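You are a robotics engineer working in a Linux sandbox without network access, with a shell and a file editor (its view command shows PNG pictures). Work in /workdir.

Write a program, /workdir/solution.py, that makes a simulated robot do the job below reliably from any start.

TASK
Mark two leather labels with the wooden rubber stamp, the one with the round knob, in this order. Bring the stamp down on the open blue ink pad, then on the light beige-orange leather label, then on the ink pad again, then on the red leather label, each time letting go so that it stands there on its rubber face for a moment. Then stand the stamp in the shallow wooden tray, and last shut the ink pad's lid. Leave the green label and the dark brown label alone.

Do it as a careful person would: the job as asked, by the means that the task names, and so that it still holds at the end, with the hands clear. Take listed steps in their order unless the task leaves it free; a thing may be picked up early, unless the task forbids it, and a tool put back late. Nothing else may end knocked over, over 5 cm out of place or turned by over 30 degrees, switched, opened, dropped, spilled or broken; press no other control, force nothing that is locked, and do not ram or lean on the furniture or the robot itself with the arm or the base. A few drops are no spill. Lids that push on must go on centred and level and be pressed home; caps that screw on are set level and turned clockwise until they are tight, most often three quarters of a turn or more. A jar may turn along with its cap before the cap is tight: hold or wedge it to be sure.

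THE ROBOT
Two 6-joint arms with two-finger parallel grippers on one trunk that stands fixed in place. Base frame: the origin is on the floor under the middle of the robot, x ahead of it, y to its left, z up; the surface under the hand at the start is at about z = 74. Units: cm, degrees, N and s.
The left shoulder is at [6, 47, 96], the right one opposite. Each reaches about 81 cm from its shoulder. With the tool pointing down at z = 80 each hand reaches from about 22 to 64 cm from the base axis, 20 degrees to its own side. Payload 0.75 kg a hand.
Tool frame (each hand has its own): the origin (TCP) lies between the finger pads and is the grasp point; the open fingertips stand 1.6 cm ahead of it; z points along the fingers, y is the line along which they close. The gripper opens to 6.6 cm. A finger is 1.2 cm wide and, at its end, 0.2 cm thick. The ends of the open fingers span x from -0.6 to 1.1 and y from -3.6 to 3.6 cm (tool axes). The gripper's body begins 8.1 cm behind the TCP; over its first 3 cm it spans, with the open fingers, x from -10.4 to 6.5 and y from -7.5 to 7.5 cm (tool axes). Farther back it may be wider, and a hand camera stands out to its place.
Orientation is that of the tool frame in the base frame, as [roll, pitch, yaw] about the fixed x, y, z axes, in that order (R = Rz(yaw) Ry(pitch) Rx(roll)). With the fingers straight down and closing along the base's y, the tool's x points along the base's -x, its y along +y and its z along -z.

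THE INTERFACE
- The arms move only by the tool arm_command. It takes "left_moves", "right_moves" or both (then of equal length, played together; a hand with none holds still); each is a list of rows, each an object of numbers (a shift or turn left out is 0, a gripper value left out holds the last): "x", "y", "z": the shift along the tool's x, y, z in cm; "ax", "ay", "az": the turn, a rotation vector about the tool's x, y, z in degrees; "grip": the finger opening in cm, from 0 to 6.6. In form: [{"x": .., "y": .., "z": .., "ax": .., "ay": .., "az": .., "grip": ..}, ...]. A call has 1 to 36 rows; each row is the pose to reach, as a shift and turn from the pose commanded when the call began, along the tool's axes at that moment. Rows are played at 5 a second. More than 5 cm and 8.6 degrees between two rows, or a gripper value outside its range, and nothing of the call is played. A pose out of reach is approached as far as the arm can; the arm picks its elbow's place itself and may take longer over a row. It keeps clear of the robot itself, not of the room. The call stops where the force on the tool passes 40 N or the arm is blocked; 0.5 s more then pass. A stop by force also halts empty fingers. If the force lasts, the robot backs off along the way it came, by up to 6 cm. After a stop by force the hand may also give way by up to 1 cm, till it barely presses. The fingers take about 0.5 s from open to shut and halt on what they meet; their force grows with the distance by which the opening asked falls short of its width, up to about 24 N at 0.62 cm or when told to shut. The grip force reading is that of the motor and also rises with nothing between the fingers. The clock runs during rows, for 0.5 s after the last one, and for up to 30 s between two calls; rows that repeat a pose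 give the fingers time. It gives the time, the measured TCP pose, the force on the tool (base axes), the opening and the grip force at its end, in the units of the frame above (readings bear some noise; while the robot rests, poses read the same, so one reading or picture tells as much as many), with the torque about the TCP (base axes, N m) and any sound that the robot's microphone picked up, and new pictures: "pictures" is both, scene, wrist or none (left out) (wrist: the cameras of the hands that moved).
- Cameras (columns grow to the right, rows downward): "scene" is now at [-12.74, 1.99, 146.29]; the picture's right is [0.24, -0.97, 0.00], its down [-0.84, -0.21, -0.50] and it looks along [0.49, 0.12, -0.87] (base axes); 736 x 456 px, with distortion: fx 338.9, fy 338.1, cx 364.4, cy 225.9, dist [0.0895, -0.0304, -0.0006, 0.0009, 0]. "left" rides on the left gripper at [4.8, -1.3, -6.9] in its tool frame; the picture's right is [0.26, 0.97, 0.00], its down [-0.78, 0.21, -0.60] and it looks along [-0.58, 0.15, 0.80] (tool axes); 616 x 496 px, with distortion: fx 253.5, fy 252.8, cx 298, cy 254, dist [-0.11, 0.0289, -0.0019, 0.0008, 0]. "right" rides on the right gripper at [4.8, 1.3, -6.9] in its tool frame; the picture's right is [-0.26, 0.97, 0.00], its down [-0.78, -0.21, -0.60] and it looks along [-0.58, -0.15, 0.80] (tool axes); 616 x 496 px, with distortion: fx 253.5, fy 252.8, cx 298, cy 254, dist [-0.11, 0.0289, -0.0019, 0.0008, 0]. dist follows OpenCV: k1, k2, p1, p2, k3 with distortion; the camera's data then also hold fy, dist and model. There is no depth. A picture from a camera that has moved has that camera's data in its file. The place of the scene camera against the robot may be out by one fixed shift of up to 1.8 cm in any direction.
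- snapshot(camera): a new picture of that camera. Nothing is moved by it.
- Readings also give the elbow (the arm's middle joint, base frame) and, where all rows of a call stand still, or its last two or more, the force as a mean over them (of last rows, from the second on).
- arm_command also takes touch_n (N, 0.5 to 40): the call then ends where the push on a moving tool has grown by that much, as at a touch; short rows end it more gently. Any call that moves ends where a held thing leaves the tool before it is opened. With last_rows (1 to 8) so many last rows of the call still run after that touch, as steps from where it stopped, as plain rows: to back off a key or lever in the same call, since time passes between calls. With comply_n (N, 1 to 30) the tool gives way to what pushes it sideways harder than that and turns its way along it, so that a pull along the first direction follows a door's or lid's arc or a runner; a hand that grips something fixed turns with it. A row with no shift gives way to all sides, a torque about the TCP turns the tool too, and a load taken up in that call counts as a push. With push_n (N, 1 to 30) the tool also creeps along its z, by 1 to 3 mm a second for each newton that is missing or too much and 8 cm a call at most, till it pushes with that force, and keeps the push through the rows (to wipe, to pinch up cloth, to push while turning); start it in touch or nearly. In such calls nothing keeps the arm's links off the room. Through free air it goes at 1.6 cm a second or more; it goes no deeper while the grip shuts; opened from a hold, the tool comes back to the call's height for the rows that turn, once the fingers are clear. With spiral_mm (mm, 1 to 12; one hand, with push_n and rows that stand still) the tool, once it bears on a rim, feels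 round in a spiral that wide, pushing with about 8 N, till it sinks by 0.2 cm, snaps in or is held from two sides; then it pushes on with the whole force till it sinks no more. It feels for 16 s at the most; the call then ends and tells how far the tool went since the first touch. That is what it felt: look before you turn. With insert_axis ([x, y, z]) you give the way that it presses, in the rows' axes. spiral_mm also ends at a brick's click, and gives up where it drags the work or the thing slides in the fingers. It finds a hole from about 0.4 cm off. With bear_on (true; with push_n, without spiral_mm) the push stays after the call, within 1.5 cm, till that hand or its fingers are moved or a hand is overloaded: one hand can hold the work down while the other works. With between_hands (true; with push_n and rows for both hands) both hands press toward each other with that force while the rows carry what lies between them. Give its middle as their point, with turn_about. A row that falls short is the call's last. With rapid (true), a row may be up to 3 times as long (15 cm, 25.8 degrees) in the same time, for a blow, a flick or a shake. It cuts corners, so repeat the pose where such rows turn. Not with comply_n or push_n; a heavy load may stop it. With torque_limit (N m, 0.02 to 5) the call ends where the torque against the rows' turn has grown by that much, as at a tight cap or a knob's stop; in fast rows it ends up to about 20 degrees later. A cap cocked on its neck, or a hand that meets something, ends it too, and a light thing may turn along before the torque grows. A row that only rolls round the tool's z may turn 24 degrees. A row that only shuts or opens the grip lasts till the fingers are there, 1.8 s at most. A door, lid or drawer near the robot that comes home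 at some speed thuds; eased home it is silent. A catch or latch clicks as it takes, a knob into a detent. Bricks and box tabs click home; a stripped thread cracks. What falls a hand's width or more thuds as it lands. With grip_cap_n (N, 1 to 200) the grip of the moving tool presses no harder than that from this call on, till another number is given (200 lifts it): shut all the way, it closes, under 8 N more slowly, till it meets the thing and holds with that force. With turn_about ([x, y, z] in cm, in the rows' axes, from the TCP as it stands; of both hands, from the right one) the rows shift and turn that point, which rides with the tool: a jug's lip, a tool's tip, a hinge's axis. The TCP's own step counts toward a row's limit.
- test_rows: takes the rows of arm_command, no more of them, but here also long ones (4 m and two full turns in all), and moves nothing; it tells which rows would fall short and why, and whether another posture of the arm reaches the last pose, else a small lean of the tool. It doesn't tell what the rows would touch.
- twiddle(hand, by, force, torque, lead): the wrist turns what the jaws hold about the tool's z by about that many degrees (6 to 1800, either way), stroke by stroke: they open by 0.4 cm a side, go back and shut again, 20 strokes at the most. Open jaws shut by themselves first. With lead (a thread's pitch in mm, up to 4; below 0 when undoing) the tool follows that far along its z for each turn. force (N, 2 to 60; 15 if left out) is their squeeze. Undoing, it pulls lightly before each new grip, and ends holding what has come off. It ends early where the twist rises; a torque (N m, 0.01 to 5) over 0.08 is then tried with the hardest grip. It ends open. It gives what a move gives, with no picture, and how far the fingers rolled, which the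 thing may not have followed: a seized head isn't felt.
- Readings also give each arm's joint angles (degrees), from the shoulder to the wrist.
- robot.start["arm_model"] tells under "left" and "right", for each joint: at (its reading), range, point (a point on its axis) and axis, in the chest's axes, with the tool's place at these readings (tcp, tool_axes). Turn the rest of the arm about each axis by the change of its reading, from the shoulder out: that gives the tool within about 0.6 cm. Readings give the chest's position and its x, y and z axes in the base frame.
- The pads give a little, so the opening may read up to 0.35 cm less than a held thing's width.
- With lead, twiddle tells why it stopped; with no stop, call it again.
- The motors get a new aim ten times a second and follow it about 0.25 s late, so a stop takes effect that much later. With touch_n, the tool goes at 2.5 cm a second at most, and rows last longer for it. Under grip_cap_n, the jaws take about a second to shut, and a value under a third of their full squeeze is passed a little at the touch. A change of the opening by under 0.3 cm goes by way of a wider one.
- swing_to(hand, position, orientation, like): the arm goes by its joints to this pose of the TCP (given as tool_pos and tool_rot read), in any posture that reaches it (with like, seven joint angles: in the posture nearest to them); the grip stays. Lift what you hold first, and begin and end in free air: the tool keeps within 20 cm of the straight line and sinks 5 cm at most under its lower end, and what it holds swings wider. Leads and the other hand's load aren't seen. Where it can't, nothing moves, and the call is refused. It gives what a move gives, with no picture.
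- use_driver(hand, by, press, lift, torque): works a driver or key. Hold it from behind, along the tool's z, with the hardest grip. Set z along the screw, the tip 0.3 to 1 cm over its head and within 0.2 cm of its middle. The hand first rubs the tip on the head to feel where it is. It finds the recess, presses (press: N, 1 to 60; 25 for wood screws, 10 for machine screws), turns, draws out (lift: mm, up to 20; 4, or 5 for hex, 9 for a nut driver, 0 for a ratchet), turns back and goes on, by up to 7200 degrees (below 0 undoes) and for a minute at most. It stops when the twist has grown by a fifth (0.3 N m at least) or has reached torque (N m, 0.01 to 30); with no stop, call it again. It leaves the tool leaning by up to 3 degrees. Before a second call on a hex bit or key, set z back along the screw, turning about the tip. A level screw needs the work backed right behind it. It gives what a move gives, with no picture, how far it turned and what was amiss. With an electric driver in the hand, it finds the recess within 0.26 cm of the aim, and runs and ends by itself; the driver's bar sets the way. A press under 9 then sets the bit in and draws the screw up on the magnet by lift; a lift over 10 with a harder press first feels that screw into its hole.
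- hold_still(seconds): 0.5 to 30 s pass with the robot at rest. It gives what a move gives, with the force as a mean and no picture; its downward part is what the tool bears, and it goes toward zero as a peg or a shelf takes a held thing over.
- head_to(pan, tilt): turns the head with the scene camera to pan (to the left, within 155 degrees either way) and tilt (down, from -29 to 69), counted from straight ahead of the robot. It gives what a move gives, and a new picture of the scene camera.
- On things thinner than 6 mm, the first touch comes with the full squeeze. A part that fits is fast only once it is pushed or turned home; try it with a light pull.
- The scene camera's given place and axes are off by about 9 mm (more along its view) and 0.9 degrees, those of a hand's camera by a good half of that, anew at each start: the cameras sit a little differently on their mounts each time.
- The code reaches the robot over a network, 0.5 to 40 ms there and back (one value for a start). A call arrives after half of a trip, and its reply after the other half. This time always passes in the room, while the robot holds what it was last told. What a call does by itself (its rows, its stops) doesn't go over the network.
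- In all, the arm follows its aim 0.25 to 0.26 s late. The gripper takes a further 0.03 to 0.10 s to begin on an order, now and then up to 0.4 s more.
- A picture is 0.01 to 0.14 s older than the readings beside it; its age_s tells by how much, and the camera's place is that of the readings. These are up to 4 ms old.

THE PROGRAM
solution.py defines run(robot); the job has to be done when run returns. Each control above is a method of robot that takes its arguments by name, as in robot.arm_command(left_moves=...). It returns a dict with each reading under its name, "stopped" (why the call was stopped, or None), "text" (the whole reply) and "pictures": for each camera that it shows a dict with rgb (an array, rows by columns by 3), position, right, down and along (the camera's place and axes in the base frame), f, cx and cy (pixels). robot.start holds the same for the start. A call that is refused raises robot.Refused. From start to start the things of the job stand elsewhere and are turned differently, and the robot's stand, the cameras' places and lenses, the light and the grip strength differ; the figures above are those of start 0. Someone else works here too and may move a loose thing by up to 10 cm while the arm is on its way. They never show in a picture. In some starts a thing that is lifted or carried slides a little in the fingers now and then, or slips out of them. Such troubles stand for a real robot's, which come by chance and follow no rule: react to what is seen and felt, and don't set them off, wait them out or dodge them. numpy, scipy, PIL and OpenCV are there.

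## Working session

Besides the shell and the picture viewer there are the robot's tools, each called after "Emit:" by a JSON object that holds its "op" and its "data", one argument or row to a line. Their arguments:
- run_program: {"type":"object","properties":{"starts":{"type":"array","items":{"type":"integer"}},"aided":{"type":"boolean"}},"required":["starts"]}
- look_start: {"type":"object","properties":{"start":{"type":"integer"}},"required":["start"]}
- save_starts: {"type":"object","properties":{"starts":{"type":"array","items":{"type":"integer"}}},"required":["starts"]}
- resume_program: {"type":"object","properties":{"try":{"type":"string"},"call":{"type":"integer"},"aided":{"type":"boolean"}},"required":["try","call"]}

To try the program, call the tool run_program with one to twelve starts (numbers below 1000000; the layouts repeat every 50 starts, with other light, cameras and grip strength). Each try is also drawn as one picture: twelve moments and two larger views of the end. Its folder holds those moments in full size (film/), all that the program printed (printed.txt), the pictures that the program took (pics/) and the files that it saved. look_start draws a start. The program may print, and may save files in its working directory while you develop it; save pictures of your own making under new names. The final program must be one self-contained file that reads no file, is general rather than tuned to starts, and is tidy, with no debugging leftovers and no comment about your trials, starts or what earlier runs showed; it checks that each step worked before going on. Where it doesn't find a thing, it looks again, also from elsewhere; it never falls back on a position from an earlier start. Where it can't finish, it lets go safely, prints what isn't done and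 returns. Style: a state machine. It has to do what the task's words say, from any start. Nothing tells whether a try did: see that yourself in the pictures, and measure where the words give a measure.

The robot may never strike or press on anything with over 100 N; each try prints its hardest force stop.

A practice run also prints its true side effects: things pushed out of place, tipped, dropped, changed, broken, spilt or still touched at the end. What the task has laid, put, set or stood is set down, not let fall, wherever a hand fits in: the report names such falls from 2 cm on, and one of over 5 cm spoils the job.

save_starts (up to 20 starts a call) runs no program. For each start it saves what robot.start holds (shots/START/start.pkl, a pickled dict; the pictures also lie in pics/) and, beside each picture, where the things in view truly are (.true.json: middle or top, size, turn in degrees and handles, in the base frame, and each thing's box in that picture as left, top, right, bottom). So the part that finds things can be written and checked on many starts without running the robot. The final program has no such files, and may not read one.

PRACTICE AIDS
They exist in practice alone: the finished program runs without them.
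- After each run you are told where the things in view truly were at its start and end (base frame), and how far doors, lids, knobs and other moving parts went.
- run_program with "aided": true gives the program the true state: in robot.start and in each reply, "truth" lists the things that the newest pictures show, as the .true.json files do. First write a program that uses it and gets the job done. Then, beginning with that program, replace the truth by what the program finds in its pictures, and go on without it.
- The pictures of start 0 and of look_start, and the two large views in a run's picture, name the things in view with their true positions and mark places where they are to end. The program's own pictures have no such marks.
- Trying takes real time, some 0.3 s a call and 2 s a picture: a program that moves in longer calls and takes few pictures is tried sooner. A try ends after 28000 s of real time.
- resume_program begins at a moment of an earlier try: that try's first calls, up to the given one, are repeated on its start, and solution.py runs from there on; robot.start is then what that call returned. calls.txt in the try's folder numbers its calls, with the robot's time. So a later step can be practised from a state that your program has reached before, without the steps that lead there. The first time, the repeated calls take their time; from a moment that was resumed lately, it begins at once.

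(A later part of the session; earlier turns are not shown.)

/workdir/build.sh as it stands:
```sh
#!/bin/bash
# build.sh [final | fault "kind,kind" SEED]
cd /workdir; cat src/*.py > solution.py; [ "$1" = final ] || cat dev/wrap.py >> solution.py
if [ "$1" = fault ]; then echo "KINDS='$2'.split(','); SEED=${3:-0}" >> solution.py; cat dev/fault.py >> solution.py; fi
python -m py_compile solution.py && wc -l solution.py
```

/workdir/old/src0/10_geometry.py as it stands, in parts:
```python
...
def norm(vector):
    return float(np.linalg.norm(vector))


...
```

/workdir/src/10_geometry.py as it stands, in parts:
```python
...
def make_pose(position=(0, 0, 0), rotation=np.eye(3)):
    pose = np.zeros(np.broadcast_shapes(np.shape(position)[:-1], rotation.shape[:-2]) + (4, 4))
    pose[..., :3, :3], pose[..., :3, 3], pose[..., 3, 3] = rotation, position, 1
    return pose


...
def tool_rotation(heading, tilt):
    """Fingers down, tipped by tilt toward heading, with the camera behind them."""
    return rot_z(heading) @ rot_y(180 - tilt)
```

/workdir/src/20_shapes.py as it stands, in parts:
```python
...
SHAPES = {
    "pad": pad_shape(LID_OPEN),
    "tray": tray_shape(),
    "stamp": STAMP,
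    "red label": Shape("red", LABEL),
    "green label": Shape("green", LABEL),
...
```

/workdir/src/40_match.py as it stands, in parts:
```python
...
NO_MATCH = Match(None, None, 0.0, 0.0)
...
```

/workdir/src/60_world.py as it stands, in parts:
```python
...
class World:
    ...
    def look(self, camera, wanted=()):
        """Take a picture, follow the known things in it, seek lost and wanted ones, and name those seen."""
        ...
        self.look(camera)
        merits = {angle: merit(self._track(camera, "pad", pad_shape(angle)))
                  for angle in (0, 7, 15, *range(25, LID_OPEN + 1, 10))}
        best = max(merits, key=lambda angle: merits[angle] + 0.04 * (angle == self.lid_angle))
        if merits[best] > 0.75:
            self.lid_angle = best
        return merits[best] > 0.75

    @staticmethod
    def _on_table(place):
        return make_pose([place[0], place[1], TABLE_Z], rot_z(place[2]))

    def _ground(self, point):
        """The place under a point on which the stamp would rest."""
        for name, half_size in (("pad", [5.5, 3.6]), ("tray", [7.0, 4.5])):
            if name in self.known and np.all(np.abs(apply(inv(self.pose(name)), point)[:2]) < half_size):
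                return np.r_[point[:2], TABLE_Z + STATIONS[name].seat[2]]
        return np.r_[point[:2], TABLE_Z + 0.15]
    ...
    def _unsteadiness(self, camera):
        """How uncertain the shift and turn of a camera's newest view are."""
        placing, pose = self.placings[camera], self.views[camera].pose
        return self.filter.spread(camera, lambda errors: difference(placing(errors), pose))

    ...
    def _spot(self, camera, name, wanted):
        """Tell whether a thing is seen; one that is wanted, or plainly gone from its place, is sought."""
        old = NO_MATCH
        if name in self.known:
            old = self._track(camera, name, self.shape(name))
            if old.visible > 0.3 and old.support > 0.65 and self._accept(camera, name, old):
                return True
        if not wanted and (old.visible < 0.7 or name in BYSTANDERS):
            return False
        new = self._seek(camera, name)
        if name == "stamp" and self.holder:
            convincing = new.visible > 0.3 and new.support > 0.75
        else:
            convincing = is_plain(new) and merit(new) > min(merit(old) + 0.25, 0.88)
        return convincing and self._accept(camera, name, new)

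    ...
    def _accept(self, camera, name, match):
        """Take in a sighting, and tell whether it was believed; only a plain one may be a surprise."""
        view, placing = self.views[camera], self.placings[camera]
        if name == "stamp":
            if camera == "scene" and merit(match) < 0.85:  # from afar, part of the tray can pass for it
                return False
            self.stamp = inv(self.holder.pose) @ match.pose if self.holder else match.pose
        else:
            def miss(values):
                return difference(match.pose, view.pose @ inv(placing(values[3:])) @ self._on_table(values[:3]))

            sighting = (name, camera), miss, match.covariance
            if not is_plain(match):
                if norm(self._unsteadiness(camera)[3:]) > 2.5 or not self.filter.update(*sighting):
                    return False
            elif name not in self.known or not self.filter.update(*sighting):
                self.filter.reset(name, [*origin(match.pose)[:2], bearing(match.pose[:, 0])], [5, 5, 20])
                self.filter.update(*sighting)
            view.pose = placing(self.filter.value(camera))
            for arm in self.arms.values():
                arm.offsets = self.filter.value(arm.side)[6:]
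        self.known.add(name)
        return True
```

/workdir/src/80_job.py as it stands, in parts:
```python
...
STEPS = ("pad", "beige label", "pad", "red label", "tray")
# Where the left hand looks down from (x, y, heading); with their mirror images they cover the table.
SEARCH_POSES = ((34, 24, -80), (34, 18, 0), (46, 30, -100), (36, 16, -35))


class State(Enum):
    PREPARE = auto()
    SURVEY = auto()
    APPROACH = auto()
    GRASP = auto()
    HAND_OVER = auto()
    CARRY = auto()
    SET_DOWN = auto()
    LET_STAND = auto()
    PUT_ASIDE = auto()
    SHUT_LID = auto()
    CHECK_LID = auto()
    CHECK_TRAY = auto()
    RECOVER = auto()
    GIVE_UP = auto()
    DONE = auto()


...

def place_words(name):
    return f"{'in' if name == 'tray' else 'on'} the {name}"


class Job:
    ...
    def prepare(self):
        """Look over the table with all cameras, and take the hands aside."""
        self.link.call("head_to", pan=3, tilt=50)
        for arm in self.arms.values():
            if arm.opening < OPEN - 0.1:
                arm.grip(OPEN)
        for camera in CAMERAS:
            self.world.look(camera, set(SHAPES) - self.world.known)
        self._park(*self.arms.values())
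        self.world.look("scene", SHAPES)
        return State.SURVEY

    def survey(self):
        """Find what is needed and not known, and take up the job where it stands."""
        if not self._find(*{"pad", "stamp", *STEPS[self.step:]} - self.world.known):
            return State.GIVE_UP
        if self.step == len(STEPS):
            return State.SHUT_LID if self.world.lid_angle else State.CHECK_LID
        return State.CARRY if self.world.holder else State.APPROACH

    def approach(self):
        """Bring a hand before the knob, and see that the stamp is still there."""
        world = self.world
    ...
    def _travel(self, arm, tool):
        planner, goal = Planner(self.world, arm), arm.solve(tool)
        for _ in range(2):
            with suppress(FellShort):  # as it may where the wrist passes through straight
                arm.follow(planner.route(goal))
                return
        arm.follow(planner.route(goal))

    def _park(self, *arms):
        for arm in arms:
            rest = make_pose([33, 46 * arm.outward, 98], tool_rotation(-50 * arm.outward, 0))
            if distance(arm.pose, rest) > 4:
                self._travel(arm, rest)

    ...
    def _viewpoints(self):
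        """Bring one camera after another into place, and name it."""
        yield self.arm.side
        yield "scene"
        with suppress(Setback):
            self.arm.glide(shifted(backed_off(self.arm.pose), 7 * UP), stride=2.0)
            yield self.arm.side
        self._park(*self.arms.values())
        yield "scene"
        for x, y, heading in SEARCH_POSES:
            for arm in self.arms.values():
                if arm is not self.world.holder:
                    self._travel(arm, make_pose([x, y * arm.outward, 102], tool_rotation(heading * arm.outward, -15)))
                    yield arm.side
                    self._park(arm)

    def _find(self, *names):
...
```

View /workdir/view/a.png

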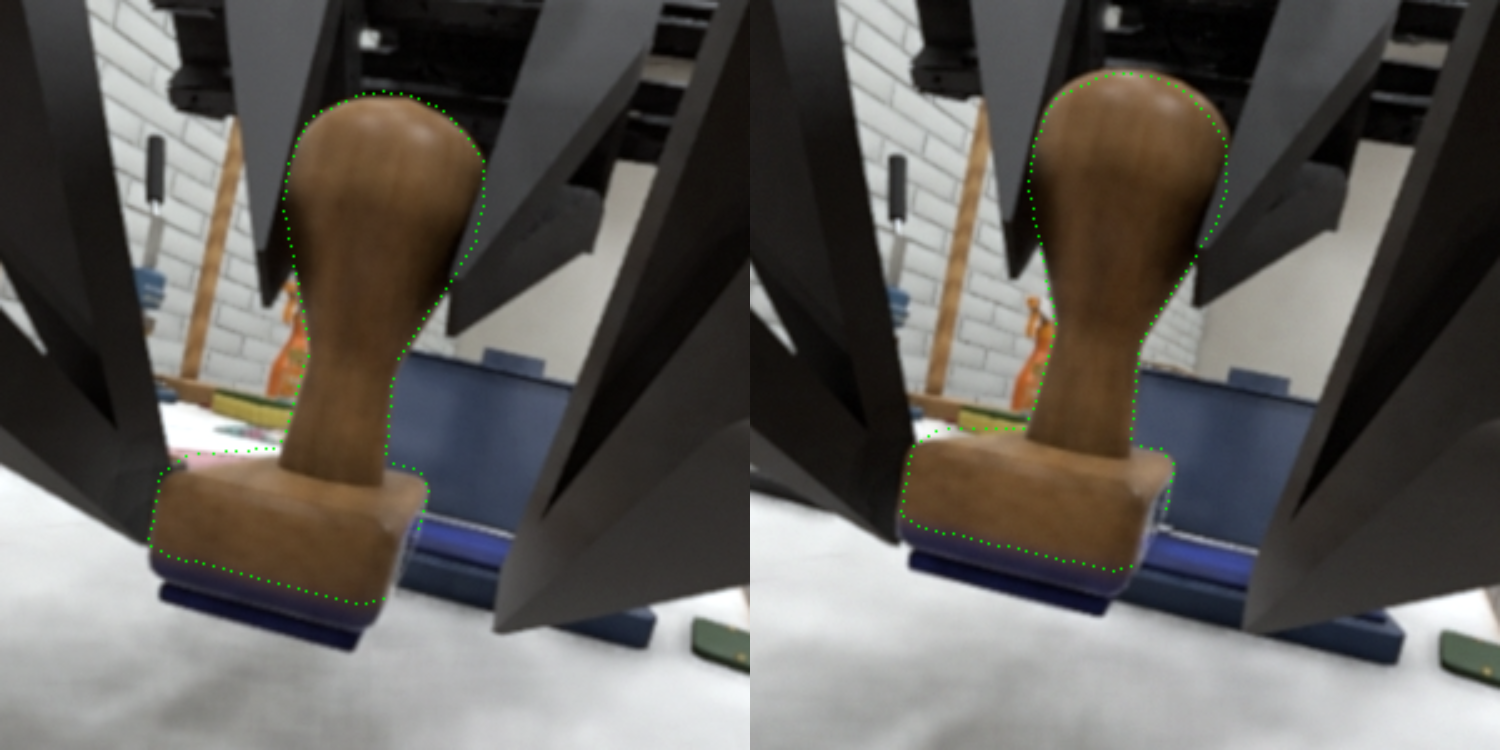

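```bash
cd /workdir && cat > /tmp/e.py <<'E'
from dev.ed import *
sub('60','''            if old.visible > 0.3 and old.support > 0.65 and self._accept(camera, name, old):
''','''            if old.visible > 0.3 and old.support > (0.58 if held else 0.65) and self._accept(camera, name, old):
''')
sub('60','''        old = NO_MATCH
        if name in self.known:
            old = self._track''','''        old, held = NO_MATCH, name == "stamp" and self.holder
        if name in self.known:
            old = self._track''')
sub('60','''        if name == "stamp" and self.holder:
            convincing''','''        if held:
            convincing''')
sub('60','''                if norm(self._unsteadiness(camera)[3:]) > 2.5 or not''','''                if self.aim_doubt(camera) > 2.5 or not''')
sub('60','''    @staticmethod
    def _on_table(place):''','''    def aim_doubt(self, camera):
        """By how many degrees a camera's newest view may be turned from how it is believed to be."""
        return norm(self._unsteadiness(camera)[3:])

    @staticmethod
    def _on_table(place):''')
sub('80','''    PREPARE = auto()
''','''    PREPARE = auto()
    CALIBRATE = auto()
''')
sub('80','''# Where the left hand looks down from (x, y, heading); with their mirror images they cover the table.
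SEARCH_POSES = ((34, 24, -80), (34, 18, 0), (46, 30, -100), (36, 16, -35))
''','')
sub('80','''def place_words(name):''','''def search_poses(arm):
    """Tool poses for looking down; those of both hands cover the table."""
    return [make_pose([x, y * arm.outward, 102], tool_rotation(heading * arm.outward, -15))
            for x, y, heading in ((34, 24, -80), (34, 18, 0), (46, 30, -100), (36, 16, -35))]


def place_words(name):''')
sub('80','''        self.world.look("scene", SHAPES)
        return State.SURVEY
''','''        self.world.look("scene", SHAPES)
        return State.CALIBRATE

    def calibrate(self):
        """Let each hand's camera see enough things to tell how far its arm's readings are off."""
        for arm in self.arms.values():
            for pose in search_poses(arm):
                if self.world.aim_doubt(arm.side) > 2.0:
                    self._travel(arm, pose)
                    self.world.look(arm.side)
            self._park(arm)
        return State.SURVEY
''')
sub('80','''        for x, y, heading in SEARCH_POSES:
            for arm in self.arms.values():
                if arm is not self.world.holder:
                    self._travel(arm, make_pose([x, y * arm.outward, 102], tool_rotation(heading * arm.outward, -15)))
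                    yield arm.side
                    self._park(arm)
''','''        free_arms = [arm for arm in self.arms.values() if arm is not self.world.holder]
        for poses in zip(*map(search_poses, free_arms)):
            for arm, pose in zip(free_arms, poses):
                self._travel(arm, pose)
                yield arm.side
                self._park(arm)
''')
E
PYTHONPATH=. python /tmp/e.py && ./build.sh && sed -n 1,175p src/70_plan.py
```

```text
1747 solution.py
# ---------------------------------------------------------------------------
# Planning
# ---------------------------------------------------------------------------

# seat: where the stamp's foot belongs; play: how far from there it may go; room: the area that the
# foot must keep to; skew: the angle from which it looks askew; near: how close counts as on it.
Station = namedtuple("Station", "seat play room skew near")
ON_LABEL = Station([0, 0, 0.33], (0, 0), (9.0, 9.0), 7, 1.3)
STATIONS = {
    "pad": Station([0, -0.1, 1.3], (1.0, 0), (4.6, 3.6), 20, 2.0),
    "tray": Station([0, 0, 0.45], (2.6, 1.8), (6.0, 3.5), 70, 3.8),
    "beige label": ON_LABEL,
    "red label": ON_LABEL,
}
# grasp: the tool's pose in the stamp's axes; seat: the pose that the stamp is to be given.
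Plan = namedtuple("Plan", "cost grasp seat", defaults=(None, None))
Stroke = namedtuple("Stroke", "cost tools")
AJAR = 5.0
HOVER = 3.0
TILTS = (0, 10, 20, 30, 38, 45, 52, 58)
BLOCK_GRASPS = np.array([make_pose(rot_z(end) @ [-2.0, 0, 0.5], tool_rotation(end, tilt)) @ make_pose([-0.9, 0, -1.5])
                         for end in (0, 180) for tilt in (38, 43, 48)])
HAND_OVER_COST = 3.0
PUT_ASIDE_COST = 50.0
DIRECTIONS = tool_rotation(*grid(range(0, 360, 6), range(0, 181, 6)).T)[:, :, 2].T.astype(np.float32)


def extents(things, sense=1):
    """How far each convex part of (shape, pose) pairs extends in every direction."""
    return np.array([(sense * apply(pose, part).astype(np.float32) @ DIRECTIONS).max(axis=0)
                     for shape, pose in things for part in shape.parts])


def gap(things, obstacles):
    """The least distance between things and obstacles, which are given by their extents."""
    return -float((extents(things, -1)[:, None] + obstacles).min(axis=2).max())


def crowding(clearance, slack=0.0):
    """A cost that grows as a clearance shrinks, and is infinite where it is too small."""
    return np.inf if clearance < 0.5 - slack else 5.3 * ramp(clearance, 2.0, 0.0) ** 2


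def backed_off(tool):
    return shifted(tool, 1.5 * UP - 5.0 * tool[..., :3, 2])


def jostling(grasp, other):
    """The cost of two hands' nearness while both hold the stamp."""
    if grasp[:3, 2] @ other[:3, 2] > 0.2:
        return np.inf
    return crowding(gap([(hand_shape(AJAR), grasp)], extents([(hand_shape(AJAR), other)])) - 0.3)


def cheapest(costs, surcharge):
    """The index with the least cost plus surcharge, which is slow to work out, and that sum."""
    best, least = None, np.inf
    for flat in np.argsort(costs, axis=None):
        index = np.unravel_index(flat, costs.shape)
        if costs[index] >= least - 0.1:
            break
        total = costs[index] + surcharge(*index)
        if total < least:
            best, least = index, total
    return best, least


class Planner:
    """Chooses one arm's postures and routes among the things as they now stand."""

    def __init__(self, world, arm):
        self.world, self.arm = world, arm
        self.other = next(other for other in world.arms.values() if other is not arm)
        self.fixtures = extents([(ROBOT_BASE, np.eye(4))] + [
            (world.shape(name), world.pose(name)) for name in ("pad", "tray", "row counter") if name in world.known])
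        self._clearances = {}

    def _crowding(self, tool, stamp, slack=0.0):
        """The cost of a hand's nearness to things as it takes or leaves the stamp."""
        key = (tool.round(2) + 0.0).tobytes()
        if key not in self._clearances:
            hand = hand_shape(AJAR)
            floor = min(apply(tool, part)[:, 2].min() for part in hand.parts[2:]) - TABLE_Z - 1.0
            self._clearances[key] = min(floor, gap([(hand, tool), (hand, backed_off(tool))], self.fixtures))
        cost = crowding(self._clearances[key], slack)
        if np.isinf(cost):
            return cost
        return cost + min(crowding(gap([(STAMP, shifted(stamp, HOVER * UP))], self.fixtures)), 10)

    def _middle(self, name):
        """Where the stamp's foot belongs. It overhangs a label, so there it shifts away from close neighbours."""
        if STATIONS[name] is not ON_LABEL:
            return STATIONS[name].seat
        shifts = grid(around(0.6, 0.15), around(0.6, 0.15), [0])
        feet = self.world.pose(name) @ make_pose(shifts)
        best, _ = cheapest(np.where(norm(shifts, axis=1) < 0.65, norm(shifts, axis=1), np.inf),
                           lambda index: 3 * ramp(gap([(STAMP_FOOT, feet[index])], self.fixtures), 0.5, -0.5))
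        return shifts[best] + ON_LABEL.seat

    def seats(self, name):
        """Poses for the stamp in a station's axes, and what speaks against each."""
        station = STATIONS[name]
        options = grid(around(station.play[0], 1.3), around(station.play[1], 1.0), range(0, 360, 5))
        spans = np.abs(rot_z(options[:, 2])[:, :2, :2]) @ [3.1, 1.6]
        options = options[np.all(np.abs(options[:, :2]) + spans <= station.room, axis=1)]
        askew = np.abs(wrap(options[:, 2], 180)) / station.skew
        costs = np.minimum(askew, askew ** 2) + (norm(options[:, :2], axis=1) / 1.4) ** 2
        return make_pose(options * [1, 1, 0] + self._middle(name), rot_z(options[:, 2])), costs

    def grasps(self):
        """Poses for the tool in the stamp's axes, and what speaks against each."""
        if not self.world.stamp_fallen:
            headings, tilts = grid(range(0, 360, 5), TILTS).T
            return make_pose(KNOB, tool_rotation(headings, tilts)), ((tilts - 8) / 35) ** 2
        headings, tilts = grid(range(0, 360, 10), around(56, 8)).T
        rotations = self.world.pose("stamp")[:3, :3].T @ tool_rotation(headings, tilts)
        grasps = make_pose(KNOB, rotations) @ make_pose([0, 0, -0.4])
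        skews = np.abs(lean(rotations[:, :, 1]) - 90)
        possible = (skews < 40) & (lean(-rotations[:, :, 2]) < 130)  # clear of the neck, and of the block
        return grasps[possible], ((tilts / 60) ** 2 + (skews / 25) ** 2)[possible]

    def pickups(self):
        """The grasps that are possible where the stamp now is, and their costs."""
        stamp = self.world.pose("stamp")
        grasps, costs = self.grasps()
        costs = costs + strain(self.arm.solve(stamp @ grasps))
        costs += [self._crowding(stamp @ grasp, stamp) if np.isfinite(cost) else 0
                  for grasp, cost in zip(grasps, costs)]
        return grasps[np.isfinite(costs)], costs[np.isfinite(costs)]

    def delivery(self, name, grasps, grasp_costs=0.0):
        """The best of some grasps and the best seat for setting the stamp on a station."""
        joint_slack, gap_slack = (7, 0.5) if self.world.holder is self.arm else (0, 0)  # no hold is quite as planned
        seats, seat_costs = self.seats(name)
        stamps = self.world.pose(name) @ seats
        tools = stamps[:, None] @ grasps
        costs = seat_costs[:, None] + grasp_costs + strain(self.arm.solve(tools), joint_slack)
        best, cost = cheapest(costs, lambda seat, grasp: self._crowding(tools[seat, grasp], stamps[seat], gap_slack))
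        return Plan(cost, grasps[best[1]], seats[best[0]]) if best else Plan(np.inf)

    def takeovers(self, name):
        """What it costs the other hand to set the stamp on a station, for each grasp on the block."""
        planner = Planner(self.world, self.other)
        return np.array([planner.delivery(name, grasp[None]).cost for grasp in BLOCK_GRASPS])

    def transfer(self, name):
        """The best way of taking the stamp to a station; a plan without a seat needs a new hold on the way."""
        grasps, costs = self.pickups()
        if not len(grasps):
            return Plan(np.inf)
        direct = self.delivery(name, grasps, costs)
        if direct.cost < 2 * HAND_OVER_COST:
            return direct
        best, cost = cheapest(costs[:, None] + self.takeovers(name) + HAND_OVER_COST,
                              lambda own, other: jostling(grasps[own], BLOCK_GRASPS[other]))
        costs = costs + lean(-grasps[:, :3, 2]) / 10 + PUT_ASIDE_COST
        plans = direct, Plan(cost, best and grasps[best[0]]), Plan(costs.min(), grasps[costs.argmin()])
        return min(plans, key=lambda plan: plan.cost)

    def meeting(self, name):
        """Where to hold out the stamp, and the other hand's grasp for taking it on to a station."""
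        hold = inv(self.world.stamp)
        grasp_costs = self.takeovers(name) + [jostling(hold, grasp) for grasp in BLOCK_GRASPS]
        x, y, height, slant, turn = grid(range(28, 53, 4), range(-20, 21, 4), [HOVER, 6, 10, 14], [0, 15, 30],
                                         range(0, 360, 10)).T
        stamps = make_pose(np.c_[x, y, TABLE_Z + height], rot_y(-slant) @ rot_z(turn))
        costs = strain(self.arm.solve(stamps @ hold)) + 0.4 * height + slant / 15
        for _, pose in self.world.things("stamp"):
            costs += 2 * ramp(np.hypot(x - pose[0, 3], y - pose[1, 3]), 12, 4)
        stamps, costs = stamps[np.isfinite(costs)], costs[np.isfinite(costs)]
        tools = stamps[:, None] @ BLOCK_GRASPS

        def surcharge(place, grasp):
            return sum(self._crowding(tool, stamps[place]) for tool in (stamps[place] @ hold, tools[place, grasp]))
```

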